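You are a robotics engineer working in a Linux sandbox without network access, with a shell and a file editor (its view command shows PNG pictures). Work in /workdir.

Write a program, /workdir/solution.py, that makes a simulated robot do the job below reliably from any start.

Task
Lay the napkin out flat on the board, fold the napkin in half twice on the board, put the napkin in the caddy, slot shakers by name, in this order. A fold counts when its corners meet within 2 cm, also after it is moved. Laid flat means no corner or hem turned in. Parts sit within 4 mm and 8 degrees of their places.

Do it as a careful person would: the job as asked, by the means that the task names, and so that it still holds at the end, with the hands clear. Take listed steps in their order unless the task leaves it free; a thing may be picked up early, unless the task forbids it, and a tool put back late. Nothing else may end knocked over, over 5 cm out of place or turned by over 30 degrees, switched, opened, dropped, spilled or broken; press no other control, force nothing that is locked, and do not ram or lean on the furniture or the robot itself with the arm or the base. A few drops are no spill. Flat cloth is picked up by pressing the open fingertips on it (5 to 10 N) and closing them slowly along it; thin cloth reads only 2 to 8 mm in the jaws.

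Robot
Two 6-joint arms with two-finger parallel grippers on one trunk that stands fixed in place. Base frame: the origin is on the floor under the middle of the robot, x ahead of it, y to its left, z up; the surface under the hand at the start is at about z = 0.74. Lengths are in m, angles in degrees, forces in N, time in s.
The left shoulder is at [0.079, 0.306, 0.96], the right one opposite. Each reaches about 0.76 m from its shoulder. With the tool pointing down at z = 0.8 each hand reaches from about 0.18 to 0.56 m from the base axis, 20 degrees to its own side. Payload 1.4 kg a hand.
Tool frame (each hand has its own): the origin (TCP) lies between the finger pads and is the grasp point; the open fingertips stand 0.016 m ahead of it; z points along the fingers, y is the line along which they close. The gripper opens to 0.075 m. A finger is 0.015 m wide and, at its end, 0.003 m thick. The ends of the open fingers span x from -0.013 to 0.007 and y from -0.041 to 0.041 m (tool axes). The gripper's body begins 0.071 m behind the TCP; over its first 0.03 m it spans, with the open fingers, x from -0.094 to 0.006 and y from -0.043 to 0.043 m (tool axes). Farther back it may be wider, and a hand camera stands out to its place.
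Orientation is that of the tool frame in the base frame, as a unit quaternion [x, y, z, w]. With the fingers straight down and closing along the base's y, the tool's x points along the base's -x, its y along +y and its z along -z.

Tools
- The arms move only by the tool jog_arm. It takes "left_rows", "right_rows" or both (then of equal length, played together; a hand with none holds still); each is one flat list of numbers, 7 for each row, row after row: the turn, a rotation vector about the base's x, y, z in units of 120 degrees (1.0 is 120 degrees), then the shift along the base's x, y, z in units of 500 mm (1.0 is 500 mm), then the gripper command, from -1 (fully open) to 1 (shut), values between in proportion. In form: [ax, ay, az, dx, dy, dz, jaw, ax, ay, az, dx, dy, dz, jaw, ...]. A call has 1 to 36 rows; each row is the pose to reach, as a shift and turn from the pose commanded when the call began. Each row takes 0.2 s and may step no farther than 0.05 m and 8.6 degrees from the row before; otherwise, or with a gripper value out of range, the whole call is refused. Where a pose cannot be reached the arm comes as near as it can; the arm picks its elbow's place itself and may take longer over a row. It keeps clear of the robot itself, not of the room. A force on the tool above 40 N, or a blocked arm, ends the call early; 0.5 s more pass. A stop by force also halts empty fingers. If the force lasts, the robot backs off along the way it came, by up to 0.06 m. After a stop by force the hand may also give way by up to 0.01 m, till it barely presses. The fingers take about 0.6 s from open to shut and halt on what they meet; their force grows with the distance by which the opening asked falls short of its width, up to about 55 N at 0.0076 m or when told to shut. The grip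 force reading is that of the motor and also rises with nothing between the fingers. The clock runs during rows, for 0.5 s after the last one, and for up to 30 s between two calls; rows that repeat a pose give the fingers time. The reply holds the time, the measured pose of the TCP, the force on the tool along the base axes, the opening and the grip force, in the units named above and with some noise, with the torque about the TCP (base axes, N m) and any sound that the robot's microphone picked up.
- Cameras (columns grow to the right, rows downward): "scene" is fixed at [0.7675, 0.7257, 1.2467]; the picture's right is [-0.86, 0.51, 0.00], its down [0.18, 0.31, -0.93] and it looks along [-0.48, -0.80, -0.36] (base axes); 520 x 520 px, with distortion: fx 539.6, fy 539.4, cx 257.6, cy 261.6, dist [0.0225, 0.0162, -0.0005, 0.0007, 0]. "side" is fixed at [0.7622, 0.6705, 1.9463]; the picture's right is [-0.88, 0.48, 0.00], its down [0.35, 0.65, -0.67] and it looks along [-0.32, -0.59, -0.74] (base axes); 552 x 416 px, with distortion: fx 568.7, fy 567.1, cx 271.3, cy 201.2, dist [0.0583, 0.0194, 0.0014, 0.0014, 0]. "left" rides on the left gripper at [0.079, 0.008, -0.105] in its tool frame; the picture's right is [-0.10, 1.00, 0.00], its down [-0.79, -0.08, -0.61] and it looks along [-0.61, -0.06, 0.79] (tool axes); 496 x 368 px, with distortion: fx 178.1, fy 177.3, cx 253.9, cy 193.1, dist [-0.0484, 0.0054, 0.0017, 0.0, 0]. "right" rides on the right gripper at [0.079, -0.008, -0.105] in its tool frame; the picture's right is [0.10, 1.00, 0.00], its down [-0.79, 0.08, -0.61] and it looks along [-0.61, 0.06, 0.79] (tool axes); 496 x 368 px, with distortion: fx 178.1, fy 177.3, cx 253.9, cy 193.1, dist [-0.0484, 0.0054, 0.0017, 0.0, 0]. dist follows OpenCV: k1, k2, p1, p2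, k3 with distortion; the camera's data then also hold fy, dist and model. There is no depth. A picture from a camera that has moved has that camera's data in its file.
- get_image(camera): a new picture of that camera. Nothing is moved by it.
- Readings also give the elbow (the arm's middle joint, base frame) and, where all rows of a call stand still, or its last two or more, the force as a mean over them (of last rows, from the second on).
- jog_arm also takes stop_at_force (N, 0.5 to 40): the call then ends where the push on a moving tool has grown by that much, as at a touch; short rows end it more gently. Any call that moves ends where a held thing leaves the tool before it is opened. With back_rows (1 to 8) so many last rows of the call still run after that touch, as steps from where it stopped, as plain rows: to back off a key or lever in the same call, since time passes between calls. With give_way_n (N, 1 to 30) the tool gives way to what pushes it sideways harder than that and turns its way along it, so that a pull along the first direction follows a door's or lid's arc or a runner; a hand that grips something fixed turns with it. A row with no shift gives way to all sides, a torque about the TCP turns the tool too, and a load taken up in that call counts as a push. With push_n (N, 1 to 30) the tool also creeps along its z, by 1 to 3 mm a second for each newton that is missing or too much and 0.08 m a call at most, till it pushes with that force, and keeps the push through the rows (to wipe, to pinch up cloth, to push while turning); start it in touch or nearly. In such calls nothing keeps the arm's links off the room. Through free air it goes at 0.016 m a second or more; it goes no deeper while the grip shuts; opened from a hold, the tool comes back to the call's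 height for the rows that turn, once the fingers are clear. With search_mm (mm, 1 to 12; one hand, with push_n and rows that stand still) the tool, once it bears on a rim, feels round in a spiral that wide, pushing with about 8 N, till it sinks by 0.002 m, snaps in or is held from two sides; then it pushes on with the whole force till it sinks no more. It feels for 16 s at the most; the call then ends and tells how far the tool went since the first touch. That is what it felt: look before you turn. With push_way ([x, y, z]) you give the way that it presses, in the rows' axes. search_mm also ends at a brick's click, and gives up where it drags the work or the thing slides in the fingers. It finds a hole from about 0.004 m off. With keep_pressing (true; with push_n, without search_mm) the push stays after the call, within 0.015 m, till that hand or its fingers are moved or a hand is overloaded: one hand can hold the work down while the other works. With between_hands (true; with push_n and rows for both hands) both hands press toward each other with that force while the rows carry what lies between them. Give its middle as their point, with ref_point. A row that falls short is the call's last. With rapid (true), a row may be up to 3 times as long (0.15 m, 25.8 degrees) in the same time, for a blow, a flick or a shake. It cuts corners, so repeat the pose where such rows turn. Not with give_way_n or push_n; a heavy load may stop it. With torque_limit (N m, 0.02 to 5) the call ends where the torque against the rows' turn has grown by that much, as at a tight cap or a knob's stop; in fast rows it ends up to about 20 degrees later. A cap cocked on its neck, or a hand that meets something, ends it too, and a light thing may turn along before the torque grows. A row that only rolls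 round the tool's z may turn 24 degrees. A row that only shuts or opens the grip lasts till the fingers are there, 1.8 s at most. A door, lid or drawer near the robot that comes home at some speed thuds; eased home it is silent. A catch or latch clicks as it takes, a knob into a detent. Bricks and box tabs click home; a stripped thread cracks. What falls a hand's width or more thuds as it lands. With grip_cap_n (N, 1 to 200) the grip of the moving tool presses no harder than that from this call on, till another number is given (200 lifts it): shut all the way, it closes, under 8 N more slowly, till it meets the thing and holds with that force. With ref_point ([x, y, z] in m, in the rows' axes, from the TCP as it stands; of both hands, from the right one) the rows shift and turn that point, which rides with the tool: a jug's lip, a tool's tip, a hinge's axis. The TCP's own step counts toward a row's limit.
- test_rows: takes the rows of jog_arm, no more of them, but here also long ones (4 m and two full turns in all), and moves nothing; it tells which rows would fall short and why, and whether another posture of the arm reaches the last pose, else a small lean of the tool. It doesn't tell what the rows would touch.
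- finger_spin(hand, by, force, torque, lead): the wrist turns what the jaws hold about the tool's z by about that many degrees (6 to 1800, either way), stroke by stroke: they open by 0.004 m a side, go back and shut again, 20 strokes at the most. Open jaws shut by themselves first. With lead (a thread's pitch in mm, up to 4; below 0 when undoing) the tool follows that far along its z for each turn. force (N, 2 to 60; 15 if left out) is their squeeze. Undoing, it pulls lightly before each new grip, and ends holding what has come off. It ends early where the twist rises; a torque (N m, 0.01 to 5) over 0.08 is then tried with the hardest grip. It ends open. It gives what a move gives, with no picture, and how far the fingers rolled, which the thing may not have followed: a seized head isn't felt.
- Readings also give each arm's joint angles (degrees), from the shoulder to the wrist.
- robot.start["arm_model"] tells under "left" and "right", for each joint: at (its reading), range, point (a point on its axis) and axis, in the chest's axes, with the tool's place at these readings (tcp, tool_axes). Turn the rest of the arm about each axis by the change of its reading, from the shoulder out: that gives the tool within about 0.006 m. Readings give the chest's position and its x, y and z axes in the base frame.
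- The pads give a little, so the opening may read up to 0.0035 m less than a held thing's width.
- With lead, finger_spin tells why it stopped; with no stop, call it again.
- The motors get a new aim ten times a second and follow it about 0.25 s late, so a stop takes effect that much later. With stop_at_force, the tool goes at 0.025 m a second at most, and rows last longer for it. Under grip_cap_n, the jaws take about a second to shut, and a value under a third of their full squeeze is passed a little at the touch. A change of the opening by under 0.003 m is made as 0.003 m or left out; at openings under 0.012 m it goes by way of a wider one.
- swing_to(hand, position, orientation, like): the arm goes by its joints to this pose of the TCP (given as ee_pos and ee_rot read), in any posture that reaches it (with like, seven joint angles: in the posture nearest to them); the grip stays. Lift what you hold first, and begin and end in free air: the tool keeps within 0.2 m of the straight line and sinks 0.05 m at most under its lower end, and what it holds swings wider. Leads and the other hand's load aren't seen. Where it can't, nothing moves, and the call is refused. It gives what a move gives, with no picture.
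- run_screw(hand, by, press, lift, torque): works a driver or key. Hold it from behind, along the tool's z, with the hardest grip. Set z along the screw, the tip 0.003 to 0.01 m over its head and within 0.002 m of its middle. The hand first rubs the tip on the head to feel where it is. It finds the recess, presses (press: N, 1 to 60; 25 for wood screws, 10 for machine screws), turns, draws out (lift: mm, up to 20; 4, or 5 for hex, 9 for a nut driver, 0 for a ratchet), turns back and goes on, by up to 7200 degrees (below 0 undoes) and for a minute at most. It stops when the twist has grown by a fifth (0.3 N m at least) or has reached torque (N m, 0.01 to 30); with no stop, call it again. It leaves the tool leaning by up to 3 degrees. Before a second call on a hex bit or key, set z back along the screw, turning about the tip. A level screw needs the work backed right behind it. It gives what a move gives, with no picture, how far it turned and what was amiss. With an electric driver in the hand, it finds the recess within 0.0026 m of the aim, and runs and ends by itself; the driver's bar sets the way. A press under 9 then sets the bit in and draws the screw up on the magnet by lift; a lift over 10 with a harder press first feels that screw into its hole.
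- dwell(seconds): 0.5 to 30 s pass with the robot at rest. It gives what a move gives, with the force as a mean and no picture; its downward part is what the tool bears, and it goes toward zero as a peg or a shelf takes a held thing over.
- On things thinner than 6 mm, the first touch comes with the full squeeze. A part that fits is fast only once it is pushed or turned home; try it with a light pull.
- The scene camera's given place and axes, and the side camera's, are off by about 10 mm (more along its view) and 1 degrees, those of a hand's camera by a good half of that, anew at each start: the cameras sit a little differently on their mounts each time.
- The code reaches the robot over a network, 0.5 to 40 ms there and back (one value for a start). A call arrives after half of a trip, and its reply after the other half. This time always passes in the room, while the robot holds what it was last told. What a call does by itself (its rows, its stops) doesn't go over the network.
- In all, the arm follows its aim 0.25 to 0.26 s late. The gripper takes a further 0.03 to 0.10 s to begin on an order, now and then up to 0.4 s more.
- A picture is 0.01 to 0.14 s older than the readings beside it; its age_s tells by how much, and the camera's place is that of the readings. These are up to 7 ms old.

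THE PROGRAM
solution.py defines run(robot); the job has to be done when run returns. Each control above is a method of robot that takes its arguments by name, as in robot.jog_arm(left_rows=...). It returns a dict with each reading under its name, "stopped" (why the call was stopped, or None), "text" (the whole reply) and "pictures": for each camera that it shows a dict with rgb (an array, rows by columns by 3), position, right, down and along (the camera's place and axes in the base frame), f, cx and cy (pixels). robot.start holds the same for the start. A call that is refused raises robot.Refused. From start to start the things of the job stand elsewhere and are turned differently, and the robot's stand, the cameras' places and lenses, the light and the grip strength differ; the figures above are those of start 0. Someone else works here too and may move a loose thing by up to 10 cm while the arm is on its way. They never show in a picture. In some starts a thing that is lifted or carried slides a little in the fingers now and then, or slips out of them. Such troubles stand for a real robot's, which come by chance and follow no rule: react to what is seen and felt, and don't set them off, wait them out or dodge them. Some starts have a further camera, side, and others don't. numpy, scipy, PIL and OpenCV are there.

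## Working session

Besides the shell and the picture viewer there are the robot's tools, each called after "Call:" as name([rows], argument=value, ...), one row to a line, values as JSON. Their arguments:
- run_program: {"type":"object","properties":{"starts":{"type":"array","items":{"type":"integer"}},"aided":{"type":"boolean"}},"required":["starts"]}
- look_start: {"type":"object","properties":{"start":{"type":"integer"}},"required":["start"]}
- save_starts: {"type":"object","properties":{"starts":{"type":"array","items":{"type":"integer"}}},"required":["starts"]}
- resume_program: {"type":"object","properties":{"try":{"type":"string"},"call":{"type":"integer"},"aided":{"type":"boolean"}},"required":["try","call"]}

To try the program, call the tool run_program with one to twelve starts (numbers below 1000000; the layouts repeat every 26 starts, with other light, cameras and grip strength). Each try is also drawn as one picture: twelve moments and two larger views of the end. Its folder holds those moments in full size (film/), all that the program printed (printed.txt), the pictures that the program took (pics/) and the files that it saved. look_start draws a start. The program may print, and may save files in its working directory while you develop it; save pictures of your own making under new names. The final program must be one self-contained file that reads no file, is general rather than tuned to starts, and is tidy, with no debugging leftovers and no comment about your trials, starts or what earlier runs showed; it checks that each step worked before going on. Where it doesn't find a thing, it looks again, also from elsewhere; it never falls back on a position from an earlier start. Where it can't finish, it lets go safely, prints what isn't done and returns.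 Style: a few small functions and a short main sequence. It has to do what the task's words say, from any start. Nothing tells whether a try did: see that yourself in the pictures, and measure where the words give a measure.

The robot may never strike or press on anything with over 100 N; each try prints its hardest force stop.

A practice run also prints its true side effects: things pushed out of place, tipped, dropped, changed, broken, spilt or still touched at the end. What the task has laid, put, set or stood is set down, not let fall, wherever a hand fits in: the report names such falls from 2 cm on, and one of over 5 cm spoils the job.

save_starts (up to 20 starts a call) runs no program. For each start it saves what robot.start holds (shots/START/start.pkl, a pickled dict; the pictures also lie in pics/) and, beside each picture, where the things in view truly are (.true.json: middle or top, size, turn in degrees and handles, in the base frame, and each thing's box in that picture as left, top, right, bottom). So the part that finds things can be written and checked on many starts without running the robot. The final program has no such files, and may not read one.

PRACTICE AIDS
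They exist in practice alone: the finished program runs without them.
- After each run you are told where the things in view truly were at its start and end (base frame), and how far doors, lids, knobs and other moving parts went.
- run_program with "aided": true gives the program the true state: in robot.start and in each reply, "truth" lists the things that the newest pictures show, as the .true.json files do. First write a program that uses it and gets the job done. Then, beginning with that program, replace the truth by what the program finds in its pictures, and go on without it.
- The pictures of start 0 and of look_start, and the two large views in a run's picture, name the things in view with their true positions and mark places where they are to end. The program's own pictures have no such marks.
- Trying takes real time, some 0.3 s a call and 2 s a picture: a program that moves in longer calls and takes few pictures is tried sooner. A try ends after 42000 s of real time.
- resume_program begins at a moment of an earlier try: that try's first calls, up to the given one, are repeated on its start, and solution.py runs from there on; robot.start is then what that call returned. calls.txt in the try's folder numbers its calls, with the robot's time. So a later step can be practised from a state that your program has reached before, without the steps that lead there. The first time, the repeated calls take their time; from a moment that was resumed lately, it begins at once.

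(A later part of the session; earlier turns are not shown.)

```bash
cd /workdir; cat parts/60_cloth.py
```

```text
# ---------------------------------------------------------------- handling the napkin

SOFT_CORNERS = np.array([0, 0.025, 0, 0.02])       # the weave lets two opposite corners tuck under more easily


def pressing(newtons):
    return {"push_n": newtons, "push_way": [0, 0, -1]}


class Pinch:
    """Two places for the open fingertips; `share` is how much of the way between them the first finger goes."""

    def __init__(self, first, second, facing, share=0.5):
        self.first, self.tilt = first, 0
        self.middle, self.across = (first + second) / 2, unit((second - first) * [1, 1, 0])
        self.bite, self.slope = np.linalg.norm(second - first), np.arcsin(unit(second - first)[2])
        self.heading = facing + wrap(heading_of(self.across) + 90 - facing, 180)
        self.drift = (share - 0.5) * self.across

    def pose(self, rig, hand):
        """The most upright pose for this pinch that the arm reaches."""
        slide = 0.00025 * direction(self.heading)           # how far pressed fingers slide for each degree of tilt
        poses = [leaned(tool_pose(self.middle - more * slide, self.heading, self.tilt + more), self.slope * np.cross(self.across, UP))
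                 for more in range(0, 48 - self.tilt, 3)]
        return next((T for T in poses if rig.reaches(hand, T) and rig.reaches(hand, shifted(T, 0.04 * UP))),
                    rig.eased(hand, poses[0]))

    def rows(self, openings):
        """Rows in which the jaws go through these openings while the fingers keep to their shares."""
        return [(np.r_[self.drift * (openings[0] - opening), 0, 0, 0], opening) for opening in openings[1:]]


def hem_pinch(hem, outward, depth, facing, slope=0.004):
    """One finger holds the cloth down; the other, on the bare board, pushes all layers of the hem up to it."""
    return Pinch(hem - depth * outward + slope * UP, hem + 0.012 * outward, facing, share=0)


def level(rig, hands):
    """Presses the open fingertips down and rocks each hand toward its finger that bears nothing yet."""
    rig.grip({hand: rig.openings[hand] for hand in hands}, rows=10, **pressing(9))
    axes = {hand: rig.read_pose(hand)[:3, 0] for hand in hands}
    gains, before = np.ones(len(axes)), 0
    for _ in range(7):
        torques = np.array([axis @ rig.reading[hand + "_torque"] for hand, axis in axes.items()])
        rocked(rig, axes)
        if np.abs(torques).max() < 0.05:
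            break
        gains, before = np.where(torques * before < 0, 0.6, 1) * gains, torques
        rocks = gains * np.clip(0.11 * torques, -0.022, 0.022)
        rig.jog({hand: [(np.r_[0, 0, 0, rock * axes[hand]], rig.openings[hand])] * 2 for hand, rock in zip(axes, rocks)}, **pressing(9))


def pick_up(rig, pinches, height=0.024):
    """Presses the fingertips on the cloth and closes them; returns whether every hand holds some."""
    board = board_top(rig)
    poses = {hand: pinch.pose(rig, hand) for hand, pinch in pinches.items()}
    rig.openings.update({hand: pinch.bite for hand, pinch in pinches.items()})
    if rig.travel({hand: shifted(T, 0.05 * UP) for hand, T in poses.items()}):
        return False
    views = [rig.look(hand) for hand in pinches]
    above = {hand: shifted(board_top(rig) @ np.linalg.inv(board) @ T, 0.013 * UP) for hand, T in poses.items()}
    if rig.go(above, 0.1):
        return False
    rig.settle(above)
    level(rig, pinches)
    steps = np.r_[np.linspace(1, 0, int(max(pinch.bite for pinch in pinches.values()) / 0.0042) + 1), 0, 0, 0]
    if rig.jog({hand: pinch.rows(pinch.bite * steps) for hand, pinch in pinches.items()}, **pressing(7)):
        rig.grip(dict.fromkeys(pinches, 0.0), rows=3)
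    rig.jog({hand: [(np.r_[0.01 * k * UP, 0, 0, 0], 0.0) for k in (1, 2)] for hand in pinches})
    rig.rise(pinches, BOARD_Z + height, 0.05)
    rig.busy |= set(pinches)
    return holds_cloth(rig, pinches)


def holds_cloth(rig, hands):
    return all(0.0006 < rig.gap(hand) < 0.01 for hand in hands)


def let_go(rig, pinches, height=CLEAR_Z):
    """Brings what the hands still hold down to the board, opens the jaws the way they closed and lifts them away."""
    high = [hand for hand in pinches if holds_cloth(rig, [hand]) and rig.tip(hand)[2] > BOARD_Z + 0.045]
    if high:
        rig.go({hand: shifted(rig.tool(hand), onto_board(rig, rig.tip(hand), 0.03) + 0.012 * UP - rig.tip(hand)) for hand in high}, 0.1)
    shut = {hand: pinch for hand, pinch in pinches.items() if rig.openings[hand] == 0}
    if shut:
        rig.jog({hand: pinch.rows(np.r_[0, np.linspace(0.013, pinch.bite, 5), pinch.bite]) for hand, pinch in shut.items()})
    rig.rise(pinches, height, 0.1)
    rig.busy -= set(pinches)


def onto_board(rig, point, margin):
    """The nearest point of the board's top that keeps this margin to its edges."""
    board, play = board_top(rig), BOARD_SIZE[:2] / 2 - margin
    return apply(board, [*np.clip(apply(np.linalg.inv(board), at_height(point, BOARD_Z))[:2], -play, play), 0])


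def all_on_board(rig, points, margin):
    return all(np.linalg.norm(onto_board(rig, point, margin) - point) < 1e-4 for point in points)


def place_on_board(rig, size, wished):
    """The frame of the place nearest to `wished` where a cloth of this size lies well on the board."""
    return pose(onto_board(rig, wished, np.divide(size, 2) + 0.016), board_top(rig)[:3, :3])


def stroke(rig, start, end):
    """Presses the shut fingertips on the cloth and slides it over the board."""
    hand = min(HANDS, key=lambda hand: max(rig.distance(hand, start), rig.distance(hand, end)))
    far = max(start, end, key=lambda point: rig.distance(hand, point))
    heading = 0 if rig.distance(hand, far) < 0.58 else rig.bearing(hand, far) - 90 * side_of(hand)
    above = {hand: shifted(rig.eased(hand, tool_pose(far + 0.015 * UP, heading)), start - far)}
    rig.openings[hand] = 0.0
    if not rig.travel(above):
        rig.settle(above, 0.002)
        rig.grip({hand: 0.0}, rows=8, **pressing(5))
        for share in (1, 0.7):
            if rig.go({hand: shifted(rig.tool(hand), share * (end - rig.tip(hand)) * [1, 1, 0])}, 0.06, **pressing(3)):
                break
    rig.rise([hand], BOARD_Z + 0.03, 0.08)


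def draw_corners_out(rig, napkin):
    """Draws each corner that needs it to its place on the board, the farthest first; returns the napkin as it then lies."""
    waiting = np.ones(4)
    for _ in range(4):
        place = place_on_board(rig, NAPKIN_SIDE + 0.01, (0.42, 0))
        local = apply(np.linalg.inv(place), napkin.corners) * CORNER_SIGNS
        missing = waiting * np.linalg.norm(np.maximum(NAPKIN_SIDE / 2 - local[:, :2], 0), axis=1)
        k = missing.argmax()
        if missing[k] < 0.009:
            break
        start = onto_board(rig, napkin.corners[k] + 0.016 * napkin.inward(k), 0.008)
        stroke(rig, start, apply(place, CORNER_SIGNS[k] * (NAPKIN_SIDE / 2 - 0.01)))
        napkin, waiting[k] = see_napkin(rig), 0
    return napkin


def unroll_corner(rig, napkin, k):
    """Slides the cloth inward from beside a corner, so that what is tucked under there rolls out."""
    hems = [unit(napkin.corners[(k + step) % 4] - napkin.corners[k]) for step in (1, -1)]
    way = unit((napkin.shortfalls()[[k, k - 1]] + 0.015) @ hems)
    start = napkin.corners[k] + 0.035 * (hems[0] + hems[1]) + 0.02 * way
    stroke(rig, start, start + 0.09 * way)


def lay_flat(rig):
    """Spreads the napkin by its corners till it lies flat; returns it as it lies."""
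    napkin, unrolled = see_napkin(rig), np.zeros(4)
    for attempt in range(10):
        napkin = draw_corners_out(rig, napkin)
        if napkin.is_flat() and all_on_board(rig, napkin.corners, 0.006):
            return napkin
        if napkin.area > 0.8 or attempt > 1:
            k = np.argmax(napkin.flaws() + SOFT_CORNERS - 0.012 * unrolled)
            unroll_corner(rig, napkin, k)
            napkin, unrolled[k] = see_napkin(rig), unrolled[k] + 1
    raise Unfinished("the napkin does not lie flat")


# ---------------------------------------------------------------- folding

HEM_X = 0.255                                      # a hem nearer to the robot than this is hard to pinch


def push_away(rig, napkin):
    """Slides the flat napkin till both hands have room at its near hem; returns it as it lies."""
    for _ in range(3):
        short = HEM_X - napkin.corners[1:3, 0].min()
        if short < 0.01:
            break
        start = onto_board(rig, napkin.side_middle(3) - 0.07 * AHEAD, short + 0.03)
        stroke(rig, start, start + (short + 0.01) * AHEAD)
        napkin = see_napkin(rig)
    return napkin


def hem_frame(corners):
    """The frame of a near hem, from its left and right corner."""
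    left, right = corners["left"], corners["right"]
    return pose((left + right) / 2, turn(np.radians(heading_of(left - right) - 90) * UP))


def pleat(corner, inward, facing, inset=0.012, bite=0.045):
    """Both fingers, on the bare board beside a corner, push its two hems together."""
    middle, across = corner + inset * inward, np.cross(inward, UP)
    return Pinch(middle - bite / 2 * across, middle + bite / 2 * across, facing)


def corner_pinch(hand, corner, hem):
    """The weave gives differently at the near corners: the left is pushed in along its diagonal, the right pleated."""
    side = side_of(hand)
    inward = hem[:3, :3] @ direction(-45 * side)
    kind = PAR[hand + "_pinch"]
    if kind[0] == "push":
        return hem_pinch(corner, -inward, kind[1], 45 * side, 0)
    return pleat(corner, inward, -45 * side, *kind[1:])


def near_corners(napkin):
    return {hand: napkin.farthest(direction(135 * side_of(hand))) for hand in HANDS}


def page_side(rig):
    """The second fold turns the end that is nearer to the robot's middle: 1 for the right end, -1 for the left."""
    return 1 if board_top(rig)[1, 3] >= 0 else -1


def strip_place(rig):
    """Where the middle of the open side is to lie after the first fold."""
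    middle = board_top(rig)[:3, 3]
    return np.array([max(middle[0] - BOARD_SIZE[0] / 2 + 0.036, 0.32), middle[1] - 0.005, BOARD_Z])


def drape(rig, grips):
    """Lets the cloth hang from the hands, lays its lower half on the board and brings the held hem half way back."""
    place = strip_place(rig) + [0.025, 0.008, 0]
    steps = [(-0.09, 0.335), (-0.065, 0.3), (0.005, 0.255), (0.13, 0.14), (0.09, 0.115)]
    paths = {hand: [shifted(rig.tool(hand), [0.04, 0, 0.15])] +
             [shifted(T, place + [x, side_of(hand) * NAPKIN_SIDE / 2, z]) for x, z in steps] for hand, T in grips.items()}
    return not rig.go(paths, 0.1) and holds_cloth(rig, HANDS)


def lay_on_lower_corners(rig, grips):
    """Lowers the held corners onto the ones on the board."""
    for steps in ([(0.06, 0.095), (0.03, 0.07)], [(0.012, 0.035), (0, 0.012)]):
        below = near_corners(napkin_on_board(rig, [rig.look(hand) for hand in HANDS]))
        hem = hem_frame(below)[:3, :3]
        paths = {hand: [pose(below[hand], hem) @ shifted(T, np.add([x, 0, z], PAR[hand])) for x, z in steps]
                 for hand, T in grips.items()}
        rig.go(paths, 0.06)
    rig.settle({hand: path[-1] for hand, path in paths.items()}); probe("placed")


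def fold_by_corners(rig, napkin):
    """Lifts the napkin by its near corners and folds it; returns whether it was picked up."""
    corners = {"left": napkin.corners[1], "right": napkin.corners[2]}
    hem = hem_frame(corners)
    pinches = {hand: corner_pinch(hand, corner, hem) for hand, corner in corners.items()}
    held = pick_up(rig, pinches)
    if held:
        grips = {}
        for hand, pinch in pinches.items():
            inset = (pinch.middle + pinch.drift * pinch.bite - corners[hand]) @ hem[:3, :3] * [1, 1, 0]
            R = hem[:3, :3].T @ rig.tool(hand)[:3, :3]
            grips[hand] = pose(inset - R @ TIP, R)
        if drape(rig, grips):
            lay_on_lower_corners(rig, grips)
    let_go(rig, pinches)
    return held


def draw_into_caddy(rig, napkin):
    """Draws the folded napkin by its closed corner over the rim of the caddy, low, so that it keeps its folds."""
    corner = napkin.farthest(direction(-45))
    path = apply(compartment(rig), PAR["carry"])
    hand = min(HANDS, key=lambda hand: max(rig.distance(hand, corner), rig.distance(hand, path[-1])))
    pinch = hem_pinch(corner, unit(corner - napkin.middle), 0.035, 45)
    if pick_up(rig, {hand: pinch}):
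        rig.go({hand: [tool_pose(at_height(rig.tip(hand), 0.79), pinch.heading)] +
                [tool_pose(point, heading) for point, heading in zip(path, (20, 35, 45))]}, 0.08)
        probe("carried")
    rig.grip({hand: 0.04}, rows=4)
    rig.rise([hand], CLEAR_Z, 0.1)
```

```bash
cd /workdir; cat exp/p18.py exp/base.py exp/wrap.py dev/debug.py; cat build.sh
```

```text
def turned_about(T, point, angle):
    R = turn(np.radians(angle) * UP)
    return pose(point - R @ point, R) @ T
def swivel(rig, cloth, size, axis, angle, goal):
    middles, shares = [], np.linspace(0, 1, 4 + int(abs(angle) / 6))
    for t in shares:
        half = np.abs(turn(np.radians(axis + t * angle) * UP)[:2, :2]) @ size / 2
        m = onto_board(rig, cloth.middle + t * (goal - cloth.middle), half + 0.006); m[0] = max(m[0], 0.24 + half[0])
        middles.append(m)
    P = [cloth.middle] + middles
    hand = min(HANDS, key=lambda hand: max(rig.distance(hand, p) for p in P))
    heading = rig.bearing(hand, P[len(P) // 2]) - angle / 2
    tilt = next((tilt for tilt in range(0, 36, 4) if all(rig.reaches(hand, tool_pose(p + 0.01 * UP, heading + t * angle, tilt)) for p, t in zip(P[1:], shares))), 36)
    log("swivel", hand, round(angle), "far %.2f" % max(rig.distance(hand, p) for p in P), "tilt", tilt)
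    rig.openings[hand] = 0.055
    above = {hand: tool_pose(P[0] + 0.02 * UP, heading, tilt)}
    if rig.travel(above): return
    rig.settle(above, 0.002); level(rig, [hand])
    T, at = rig.tool(hand), rig.tip(hand)
    rig.go({hand: [shifted(turned_about(T, at, t * angle), p - P[0]) for p, t in zip(P[1:], shares)]}, 0.06, **pressing(5))
    rig.rise([hand], BOARD_Z + 0.04, 0.08)
def turn_strip(rig, strip):
    goals = [onto_board(rig, np.array([0.42, y, BOARD_Z]), np.array([0.18, 0.105])) for y in np.arange(-0.2, 0.21, 0.01)]
    def cost(g):
        turning = min(max(rig.distance(hand, g), rig.distance(hand, strip.middle)) for hand in HANDS)
        return max(turning, 0.48) + max(0.48, *(rig.distance(hand, g + [-0.14, side_of(hand) * 0.06, 0]) for hand in HANDS)) + 0.05 * abs(g[1])
    goal = min(goals, key=cost); axis = strip.axis % 180
    for _ in range(2):
        swivel(rig, strip, np.array([NAPKIN_SIDE, NAPKIN_SIDE / 2]), axis, -axis, goal)
        strip = see_napkin(rig); result(rig, "turned"); axis = wrap(strip.axis, 180); log("axis", round(axis))
        if abs(axis) < 15 and all_on_board(rig, strip.corners[1:3], 0.012) and strip.corners[1:3, 0].min() > 0.24: break
    return strip
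def grip_on(rig, hand, pinch, corner, hem):
    inset = (pinch.middle + pinch.drift * pinch.bite - corner) @ hem[:3, :3] * [1, 1, 0]
    R = hem[:3, :3].T @ rig.tool(hand)[:3, :3]
    return pose(inset - R @ TIP, R)
def on_outline(n, p): return n.outline[np.linalg.norm(n.outline - p, axis=1).argmin()]
def open_corner(n, opened):
    yaw = opened + wrap(n.yaw + 45 - opened, 90)
    near = n.outline[np.linalg.norm(n.outline - n.farthest(direction(yaw)), axis=1) < 0.06]
    normals = [direction(yaw + a) for a in (45, -45)]
    return at_height(sum((near @ v).max() * v for v in normals), BOARD_Z), normals
def take_end(rig, strip, V):
    for attempt in range(2):
        corners = dict(left=strip.corners[1], right=strip.corners[2]); yaw = wrap(strip.axis, 180); R = turn(np.radians(yaw) * UP)
        if V.get("hem"):
            pinches = {hand: hem_pinch(on_outline(strip, corners[hand] - side_of(hand) * 0.02 * R[:, 1]) + side_of(hand) * 0.004 * R[:, 1], -R[:, 0], V["hem"], -90 * side_of(hand), 0.002) for hand in HANDS}
            for p in pinches.values(): p.tilt = 27
            ok = pick_up(rig, pinches, 0.014)
            sep = np.linalg.norm(rig.tip("left") - rig.tip("right")) + 0.003
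            grips = {}
            for hand in HANDS:
                Q = R.T @ rig.tool(hand)[:3, :3]; grips[hand] = pose(np.array([V["hem"], side_of(hand) * sep / 2, 0]) - Q @ TIP, Q)
            width = 2 * (corners["left"] - rig.tip("left")) @ R[:, 1] + sep
        else:
            pa = pleat(corners["left"], direction(yaw - 45), -45, *V.get("A", (0.02, 0.064)))
            pe = hem_pinch(corners["right"], -direction(yaw + 45), 0.032, -45, 0.002)
            pinches = dict(left=pa, right=pe)
            ok = pick_up(rig, dict(left=pa), 0.014) and 0.0018 <= rig.gap("left") < 0.005
            if ok:
                rig.go(dict(left=leaned(tool_pose(at_height(pa.middle, BOARD_Z + 0.01), pa.heading), np.cross(direction(-100), UP) * np.radians(30))), 0.1)
                rig.openings["right"] = pe.bite; rig.travel(dict(right=shifted(pe.pose(rig, "right"), 0.07 * UP)))
                seen = napkin_on_board(rig, [rig.look("right")])
                E = seen.farthest(-direction(yaw + 45)) if seen else corners["right"]; log("E moved", ((E - corners["right"]) * 1000).round())
                if np.linalg.norm(E - corners["right"]) < 0.045:
                    corners["right"] = E; pe = pinches["right"] = hem_pinch(E, -direction(yaw + 45), 0.032, -45, 0.002)
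                ok = pick_up(rig, dict(right=pe), 0.012)
            width = V.get("width", 0.166)
            grips = {hand: shifted(grip_on(rig, hand, pinch, corners[hand], pose(np.zeros(3), R)), side_of(hand) * width / 2 * LEFT) for hand, pinch in pinches.items()}
        probe("heldE")
        if ok: return pinches, grips, pose(hem_frame(corners)[:3, 3], R), width
        let_go(rig, pinches); TAG[0] = "strip"; strip = see_napkin(rig); result(rig, "again"); TAG[0] = "fold2"
    raise Unfinished("end not taken")
def hands_at(rig, grips, frames, speed=0.1):
    stop = rig.go({hand: [f @ T for f in frames] for hand, T in grips.items()}, speed)
    if stop: log("stop", stop)
def lower_corner(seen):
    k = np.argmax(seen.outline @ direction(150)); corner = seen.outline[k]
    ends = [seen.stretch(k + a, k + b) for a, b in ((15, 110), (-110, -15))]
    hem, side = sorted(ends, key=lambda P: P[:, 1].mean())
    line = cv2.fitLine(hem[:, :2].astype(np.float32), cv2.DIST_L2, 0, 0.01, 0.01).ravel()
    R = turn(np.radians(np.clip(wrap(heading_of(line) - 90, 180), -20, 20)) * UP)
    near = (seen.outline[np.linalg.norm(seen.outline - corner, axis=1) < 0.04] - corner) @ R
    return pose(corner + near[:, 1].max() / 2 * R[:, 1], R)
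def drape2(rig, pinches, grips, hem, width, V):
    place = pose(onto_board(rig, np.array([0.41, 0, BOARD_Z]), np.array([0.145, 0.12])) - 0.055 * AHEAD)
    up = {hand: leaned(T, np.radians(-12) * LEFT) for hand, T in grips.items()}
    low, top = hem @ pose([0.03, 0, 0.15]), place @ pose([-0.09, 0, 0.335])
    hands_at(rig, up, [low, top]); probe("top2")
    for k in range(V.get("lands", 2)):
        if k: hands_at(rig, up, [place @ pose([0.01, 0, 0.26]), top], 0.15)
        rig.grip({h: 0.0 for h in HANDS}, rows=2); C = truth_now(rig); hang = C[2] - C[1]
        hands_at(rig, up, [place @ pose(p) for p in [(-0.065, 0, 0.3), (0.005, 0, 0.255), (0.07, 0, 0.195), (0.13, 0, 0.14)]], 0.12)
        C = truth_now(rig); log("LAND", ((C[2] - C[1]) * 1000).round().astype(int).tolist(), "hang", (hang * 1000).round().astype(int).tolist(), "sep", int(1000 * np.linalg.norm(rig.tip("left") - rig.tip("right"))))
    hands_at(rig, grips, [place @ pose([0.09, 0, 0.115])])
    bias = V.get("bias", (0, 0) if V.get("hem") else (0.004, 0.004))
    for steps in ([(0.06, 0.095), (0.03, 0.07)], [(0.012, 0.035), (0, 0.016)]):
        corner = lower_corner(napkin_on_board(rig, [rig.look(hand) for hand in HANDS])); log("lower", ((corner - board_top(rig))[:2, 3] * 1000).round(), round(heading_of(corner[:3, 0])))
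        frames = [corner @ pose([x + bias[0], bias[1] - width / 2, z]) for x, z in steps]
        hands_at(rig, grips, frames, 0.06)
    rig.settle({hand: frames[-1] @ T for hand, T in grips.items()}); probe("placed2")
    let_go(rig, pinches)
def close_up(rig, point, tag):
    hand = rig.nearer(point); v = rig.look_at(hand, point, 0.85, 0); u = v.project(point).astype(int)
    a = np.pad(np.clip(v.rgb, 0, 255).astype(np.uint8), ((90, 90), (90, 90), (0, 0)))[u[1]:u[1] + 180, u[0]:u[0] + 180]
    if a.size: cv2.imwrite("s%03d_%s.png" % (SPY[0].n, tag), cv2.resize(a, (440, 440), interpolation=cv2.INTER_CUBIC)[..., ::-1])
def nip(rig, hand, pinch, closed, tag):
    T = pinch.pose(rig, hand); rig.openings[hand] = pinch.bite
    if rig.travel({hand: shifted(T, 0.02 * UP)}): return
    rig.settle({hand: shifted(T, 0.02 * UP)}); level(rig, [hand])
    rig.jog({hand: pinch.rows(np.r_[np.linspace(pinch.bite, closed, int((pinch.bite - closed) / 0.0042) + 1), closed, closed])}, **pressing(7)); probe("h" + tag)
    if closed < 0.013: rig.jog({hand: pinch.rows(np.array([closed, 0.018, 0.018]))})
    rig.rise([hand], BOARD_Z + 0.06, 0.06); probe("g" + tag)
def gather(rig, n, steps):
    corner, normals = open_corner(n, 135); out = unit(sum(normals)); hand = rig.nearer(corner); b = rig.bearing(hand, corner)
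    for kind, closed in steps:
        if kind == "P": pinch = pleat(corner, -out, b, 0.027, 0.072)
        elif kind == "D": pinch = hem_pinch(corner - 0.004 * out, out, 0.055, b)
        else:
            k = "UV".index(kind); pinch = hem_pinch(corner - 0.02 * normals[1 - k], normals[k], 0.052, b)
        nip(rig, hand, pinch, closed, kind)
def carry(rig, n, V):
    hand = "right"; inside = compartment(rig); kind = V["carry"]; angle = -90 if kind == "closed" else 90
    goal = onto_board(rig, np.array([min(inside[0, 3] + 0.08, 0.47), inside[1, 3], BOARD_Z]), 0.105)
    swivel(rig, n, np.array([0.16, 0.16]), n.yaw, angle - n.yaw, goal); TAG[0] = "slid"; n = see_napkin(rig); result(rig, "slid")
    corner, normals = open_corner(n, -135); out = unit(sum(normals))
    if kind == "closed": pinch = hem_pinch(n.farthest(out), out, 0.04, -45)
    elif kind == "hem": pinch = hem_pinch(corner - 0.028 * normals[1], normals[0], 0.06, 0)
    elif kind == "diag": pinch = hem_pinch(corner - 0.006 * out, out, 0.063, -45)
    else: pinch = pleat(corner, -out, 45, 0.033, 0.075)
    if pick_up(rig, {hand: pinch}, 0.022):
        probe("heldC"); T = rig.tool(hand); tip = rig.tip(hand); back = corner - pinch.middle - pinch.drift * pinch.bite
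        end = apply(inside, [-0.09, -0.09, 0]) - back; along = lambda t, z: at_height(tip + t * (end - tip), z)
        h = V.get("h", 0.795)
        rig.go({hand: [shifted(T, p - tip) for p in (along(0.03, h), along(0.8, h), along(1, 0.762))]}, 0.07); probe("carried")
    rig.jog({hand: pinch.rows(np.r_[0, np.linspace(0.013, 0.035, 4), 0.035])}); rig.rise([hand], CLEAR_Z, 0.1); rig.busy.clear(); rig.openings[hand] = 0.0
    v = rig.look_at(hand, inside[:3, 3], 0.97, 0); note(rig, "caddy", [v], None, inside[:3, 3]); result(rig, "caddy")
    inside = compartment(rig); signs = np.array([1, 1, 0]) * (1 if kind == "closed" else -1)
    for k, (a, stop) in enumerate(V.get("funnel", [(0.055, 0.035), (0.04, 0.022)])):
        C = apply(np.linalg.inv(inside), truth_now(rig)) * signs
        if spread(C) > 90: break
        start, end = apply(inside, (C.max(0) - a) * signs), apply(inside, (np.array([0.123, 0.1215, 0]) - stop) * signs)
        stroke(rig, start + 0.006 * UP, end)
        rig.rise([hand], CLEAR_Z); v = rig.look_at(hand, inside[:3, 3], 0.97, 0); note(rig, "corner%d" % k, [v], None, inside[:3, 3]); result(rig, "cornered")

P, D, U, W = ("P", 0.0), ("D", 0.008), ("U", 0.008), ("V", 0.008)
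VARIANTS = {2888: dict(hem=0.042, g=[P, D], carry="hem"), 2914: dict(g=[P, D], carry="closed"), 2940: dict(g=[U, W], carry="pleat"),
            2249: dict(hem=0.042, g=[U, W], carry="closed"), 2275: dict(g=[D, P], carry="hem"), 2301: dict(hem=0.032, g=[D, P], carry="diag"),
            2222: dict(hem=0.042, g=[W, U], carry="pleat"), 2248: dict(g=[P], carry="diag"), 2274: dict(hem=0.032, g=[P], carry="closed"),
            2113: dict(hem=0.042, g=[D, P], carry="hem"), 2139: dict(g=[W, U], carry="closed"), 2165: dict(g=[P, D], carry="pleat")}
def experiment(robot):
    V = VARIANTS[START]; log("V", V); CAP[0] = 200
    PAR.update(dict(left=(0.002, 0.013, 0), right=(-0.005, -0.004, 0)) if V.get("hem") else dict(left=(0.002, 0.018, 0), right=(-0.005, 0.001, 0)))
    rig = Rig(robot); survey(rig); RIG[:] = [rig]
    n = lay_flat(rig); log("FLAT"); CAP[0] = 480
    while not fold_by_corners(rig, push_away(rig, n)): n = lay_flat(rig)
    TAG[0] = "strip"; n = see_napkin(rig); result(rig, "strip")
    TAG[0] = "turned"; n = turn_strip(rig, n)
    TAG[0] = "fold2"; drape2(rig, *take_end(rig, n, V), V)
    TAG[0] = "square"; n = see_napkin(rig); result(rig, "square")
    if spread(truth("napkin", "own_corners")) > 90: return
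    gather(rig, n, V["g"]); close_up(rig, open_corner(n, 135)[0], "near2")
    TAG[0] = "fixed"; n = see_napkin(rig); result(rig, "fixed")
    carry(rig, n, V)
X, Y = np.eye(3)[:2]
START = int(os.getcwd().split("start")[-1].split("_")[0]) if "start" in os.getcwd() else 0
def state(rig, tag, cams=()):
    for c in cams or ("scene",):
        im = SPY[0].get_image(camera=c)["pictures"][c]["rgb"]
        if cams: cv2.imwrite("s%03d_%s_%s.png" % (SPY[0].n, tag, c), im[..., ::-1])
    C = truth("napkin", "own_corners"); B = truth("board", "top")
    d = lambda i, j: int(round(1000 * np.linalg.norm(C[i] - C[j])))
    log("@" + tag, ((C - B) * 1000).round().astype(int).tolist(), "sides", [d(0, 1), d(1, 2), d(2, 3), d(3, 0)], "diag", [d(0, 2), d(1, 3)],
        "open", truth("napkin", "lies_open"), "top", int(1000 * (truth("napkin", "top_z") - BOARD_Z)))
    return C
def resumed(robot, run, k):
    import glob
    return restore(robot, sorted(glob.glob("/workdir/runs/%s_start%d/cp*.pkl" % (run, START)))[k], START)[0]
def variant():
    L = open("/workdir/tmp/queue.txt").read().split("\n"); open("/workdir/tmp/queue.txt", "w").write("\n".join(L[1:]))
    log("variant", L[0]); return eval("dict(" + L[0] + ")")
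def spread(C):
    return int(1000 * max(np.linalg.norm(a - b) for a in C for b in C))

def truth_now(rig):
    SPY[0].get_image(camera="scene"); return truth("napkin", "own_corners")
def pairs(rig, tag):
    """corners relative to the board, in the order far-left, near-left, near-right, far-right of the flat napkin"""
    C = truth_now(rig)[[1, 2, 3, 0]]; D = ((C - board_top(rig)[:3, 3]) * 1000).round().astype(int)
    log("#" + tag, D.tolist(), "L", (D[0] - D[1]).tolist(), "R", (D[3] - D[2]).tolist(), "spread", spread(C)); return C
AID = [True]
def note(rig, tag, views, napkin=None, point=None):
    C = None
    line = ""
    if SPY[0].truth:
        C = truth("napkin", "own_corners"); B = board_top(rig)[:3, 3]
        err = [int(1000 * np.linalg.norm((C - p)[:, :2], axis=1).min()) for p in napkin.corners] if napkin else None
        line = "z%s open %.2f err %s" % (((C - B)[:, 2] * 1000).round().astype(int), truth("napkin", "lies_open"), np.array(err))
    if napkin: log("@" + tag[:6], line, "A%.2f" % napkin.area, (napkin.sides() * 1000).astype(int), "b%s" % np.array([int(1000 * napkin.bluntness(k)) for k in range(4)]))
    pickle.dump(dict(views=[dict(v.__dict__, rgb=v.rgb.astype(np.float16), free=v.free.astype(np.uint8)) for v in views], state=rig.world.state, C=C, open=truth("napkin", "lies_open") if C is not None else 0), open("k%03d_%s.pkl" % (SPY[0].n, tag), "wb"))
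    z = BOARD_Z if point is None else point[2]
    g = Grid(board_top(rig)[:3, 3] if point is None else point, (0.44, 0.44) if point is None else (0.3, 0.3), 0.001); P = [g.picture(v, z + 0.002) for v in views]
    w = [s * (1e-6 + np.exp(-np.linalg.norm(g.xy - v.place[:2] - [0.05, 0], axis=-1) / 0.01 + 20)) for (c, s), v in zip(P, views)]
    im = np.clip(sum(c * k[..., None] for (c, s), k in zip(P, w)) / (sum(w)[..., None] + 1e-12), 0, 255).astype(np.uint8)[..., ::-1].copy()
    for c in [] if C is None else C: cv2.circle(im, tuple(int(k) for k in g.cell(c)[::-1]), 4, (0, 255, 0), 1)
    for c in napkin.corners if napkin else []: cv2.circle(im, tuple(int(k) for k in g.cell(c)[::-1]), 2, (255, 255, 0), -1)
    cv2.imwrite("s%03d_%s.png" % (SPY[0].n, tag), im[::-1, ::-1]); checkpoint(rig)
TAG = ["start"]
_nob = napkin_on_board
def napkin_on_board(rig, views):
    n = _nob(rig, views); RIG[:] = [rig]; note(rig, TAG[0], views, n); return n
_pick_up = pick_up
ROCK = []
def rocked(rig, axes): ROCK.append([round(float(a @ rig.reading[h + "_torque"]) * 100) for h, a in axes.items()] + [round(rig.reading[h + "_contact_force"][2]) for h in axes])
def pick_up(rig, pinches, *a, **k):
    ROCK[:] = []; ok = _pick_up(rig, pinches, *a, **k); log("rock", np.array(ROCK).T.tolist())
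    log("pick", ok, [(h[0], "t%d" % round(np.degrees(np.arccos(-p.pose(rig, h)[2, 2]))), ((rig.tip(h) - p.middle - p.drift * p.bite)[:2] * 1000).round().astype(int).tolist(), rig.gap(h)) for h, p in pinches.items()])
    return ok
def tagged(name):
    f = globals()[name]
    def g(*a, **k):
        TAG[0] = name[:11]; return f(*a, **k)
    globals()[name] = g
for name in ("draw_corners_out", "unroll_corner", "fold_by_corners", "push_away", "draw_into_caddy"): tagged(name)

PAR = dict(left_pinch=('push', 0.027), right_pinch=('pleat',), left=(-0.002, 0.003, 0), right=(-0.004, 0.003, 0), d1=0.027, d2=0.032, slope2=0.002, spring=0.9, h=0.012,
           path=[(-0.09, 0.335), (-0.065, 0.3), (0.005, 0.255), (0.13, 0.14), (0.09, 0.13), (0.04, 0.1)],
           carry=[(-0.06, 0.12, 0.049), (-0.01, 0.01, 0.034), (0.09, -0.09, 0.014)])
def snap2(tag, cam="scene"):
    im = SPY[0].get_image(camera=cam)["pictures"][cam]
    if cam != "scene":
        return cv2.imwrite("s%03d_%s.png" % (SPY[0].n, tag), cv2.resize(im["rgb"][10:330, 94:414], (440, 440))[..., ::-1])
    v = View(im); u = v.project(truth("napkin", "own_corners").mean(0) + 0.02 * UP).astype(int)
    a = np.pad(im["rgb"], ((120, 120), (120, 120), (0, 0)))[u[1]:u[1] + 240, u[0]:u[0] + 240]
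    if a.size: cv2.imwrite("s%03d_%s.png" % (SPY[0].n, tag), cv2.resize(a, (440, 440))[..., ::-1])
def probe(tag):
    rig = RIG[0]; snap2("p" + tag); C = truth("napkin", "own_corners"); B = board_top(rig)[:3, 3]
    log("#" + tag, ((C - B) * 1000).round().astype(int).tolist(), "tips", [((rig.tip(h) - B) * 1000).round().astype(int).tolist() for h in HANDS], [rig.gap(h) for h in HANDS]); return C
def result(rig, tag):
    C = truth_now(rig); D = ((C - board_top(rig)[:3, 3]) * 1000).round().astype(int)
    order = min(([0, 1, 2, 3], [0, 3, 1, 2], [0, 2, 1, 3]), key=lambda o: np.linalg.norm(D[o[0]] - D[o[1]]) + np.linalg.norm(D[o[2]] - D[o[3]]))
    log("=" + tag, D.tolist(), "pairs", [(D[order[k]] - D[order[k + 1]]).tolist() for k in (0, 2)], "spread", spread(C), "open", truth("napkin", "lies_open"), "top", int(1000 * (truth("napkin", "top_z") - BOARD_Z)))

def shaker_truth(rig):
    SPY[0].get_image(camera="scene"); return {t["name"].split()[0]: t for t in SPY[0].truth if t["name"].endswith("shaker")}
def in_caddy(p):
    c = [t for t in SPY[0].truth + SPY[0].start.get("truth", []) if t["name"] == "caddy"][0]; o = np.array(c["top"]) + [0.036, 0, -0.006] if "top" in c else np.array(c["centre"]) - [0, 0, 0.015]
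    return np.array(p) - o
def held_truth():
    S = [t for t in SPY[0].truth if t["name"].endswith("shaker")]
    t = max(S, key=lambda t: t["centre"][2]) if HELD[0] is None else ([t for t in S if t["name"].startswith(HELD[0])] or [None])[0]
    return t and (t["name"][:3], (in_caddy(t["centre"]) * 1000).round().astype(int).tolist(), t["tilt"])
HELD = [None]
def aligned(rig, hand, miss):
    if SPY[0].truth: log("  miss", (miss * 1000).round(1), "true", held_truth(), "gap", rig.gap(hand))
def pressed(rig, hand, h):
    snap2("pressed", hand)
    if SPY[0].truth: log("  pressed %.1f" % (h * 1000), "true", held_truth(), "F", rig.reading[hand + "_contact_force"])
def taken(rig, hand, tilt, name):
    HELD[0] = name; log("taken", hand, tilt, name, hand and rig.gap(hand), hand and hand in rig.loads and (rig.loads[hand][8:].mean(0) * 1000).round(1)); checkpoint(rig)
_look = Rig.look
def look(self, hand, rough=False):
    v = _look(self, hand, rough)
    if TAG[0] == "shakers":
        pickle.dump(dict(view=dict(v.__dict__, rgb=v.rgb.astype(np.float16), free=v.free.astype(np.uint8)), state=self.world.state, hand=hand, truth=SPY[0].truth, load=self.loads.get(hand)), open("v%03d.pkl" % SPY[0].n, "wb"))
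    return v
Rig.look = look
_cbp = cap_by_parallax
def cap_by_parallax(views, near):
    r = _cbp(views, near); log("  cap", None if r is None else ((r - near) * 1000).round(1), None if r is None else round(r[2], 3)); return r
def stage(rig, name, f, *a):
    try: return f(rig, *a)
    except Unfinished as e: log("UNFINISHED", name, e)
def saved_napkin(rig, run, call):
    import glob
    views = []
    for d in pickle.load(open(glob.glob("/workdir/runs/%s_start%d/k%03d_*.pkl" % (run, START, call))[0], "rb"))["views"]:
        v = View.__new__(View); v.__dict__.update(d, rgb=d["rgb"].astype(np.float32), free=d["free"].astype(np.float32)); views.append(v)
    return _nob(rig, views)
def at_call(robot, run, call):
    rig = restore(robot, "/workdir/runs/%s_start%d/cp%03d.pkl" % (run, START, call), START)[0]; log("clock", time.strftime("%H:%M:%S")); return rig


# ---- development only
import pickle, os, time, sys, traceback
np.set_printoptions(suppress=True, linewidth=200, precision=3)
class Spy:
    def __init__(s, robot):
        s.r, s.start, s.Refused, s.n = robot, robot.start, robot.Refused, 0
        s.truth = robot.start.get("truth"); s.calls = []; s.t = 0; s.boards = [t for t in s.truth or [] if t["name"] == "board"]
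    def __getattr__(s, name):
        def call(**kw):
            if s.t > CAP[0]: raise TimeoutError("cap")
            r = getattr(s.r, name)(**kw); s.n += 1; s.t = r.get("t", s.t)
            if r.get("truth"): s.truth = r["truth"]
            s.boards = s.boards or [t for t in s.truth or [] if t["name"] == "board"]
            if r.get("stopped"): log("STOPPED", r["stopped"])
            for k in r:
                if "out of reach" in k or "short" in k: log(k, r[k])
            s.calls.append((name, kw, {k: v for k, v in r.items() if k != "pictures"}))
            return r
        return call
SPY = [None]; CAP = [1500]
def log(*a):
    with open("log.txt", "a") as f: print("[%d %.0fs]" % (SPY[0].n, SPY[0].t), *a, file=f)
def truth(name, key="centre"):
    v = np.array([t[key] for t in SPY[0].truth if t["name"] == name and key in t][0])
    if RIG and key in ("centre", "top", "own_corners", "corners"):
        b = [t for t in SPY[0].boards if "yaw" in t][0]
        v = apply(RIG[0].world.frame("board") @ np.linalg.inv(pose([*b.get("top", b.get("centre"))[:2], TABLE_Z], turn(np.radians(b["yaw"] + 90) * UP))), v)
    return v
RIG = []; LIGHT = [None]
def snap(tag, cams=("scene",)):
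    for c in cams:
        if c in ("side",) and c not in SIDE: continue
        im = SPY[0].get_image(camera=c)["pictures"][c]["rgb"]
        cv2.imwrite("s%03d_%s_%s.png" % (SPY[0].n, tag, c), im[..., ::-1])
    t = [t for t in SPY[0].truth or [] if t["name"] == "napkin"]
    if t: log("snap", tag, t[0]["own_corners"], {k: v for k, v in t[0].items() if k not in ("own_corners", "corners", "name")})
SIDE = ["side"]
def keep(tag, obj):
    pickle.dump(obj.__dict__ if isinstance(obj, View) else obj, open("k%03d_%s.pkl" % (SPY[0].n, tag), "wb"))
def checkpoint(rig, **extra):
    pickle.dump(({k: v for k, v in rig.__dict__.items() if k not in ("robot", "world")}, rig.world.state, rig.world.covariance, dict(extra, start=LIGHT[0], boards=SPY[0].boards)), open("cp%03d.pkl" % SPY[0].n, "wb"))
    log("checkpoint")
def restore(robot, path, start):
    class R0: pass
    d, state, covariance, extra = pickle.load(open(path, "rb"))
    r0 = R0(); r0.start = extra.get("start") or pickle.load(open("/workdir/shots/%d/start.pkl" % start, "rb")); LIGHT[0] = dict(r0.start, pictures={})
    rig = Rig(r0); rig.world.state, rig.world.covariance = state, covariance
    if extra.get("boards"): SPY[0].boards = extra["boards"]
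    rig.__dict__.update(d); rig.robot = robot
    RIG[:] = [rig]
    if 'left_ee_pos' in robot.start: rig.reading = robot.start
    return rig, extra
def run(robot):
    SPY[0] = Spy(robot); LIGHT[0] = dict(robot.start, pictures={})
    try: experiment(SPY[0])
    except Exception: log(traceback.format_exc())
    finally: pickle.dump(SPY[0].calls, open("calls.pkl", "wb"))
#!/bin/bash
# usage: build.sh [experiment file]; without one, builds the plain program
cd /workdir
if [ -n "$1" ]; then cat parts/*.py dev/debug.py "$@" > solution.py; else cat parts/*.py > solution.py; fi
python3 -m py_compile solution.py && wc -l solution.py
```

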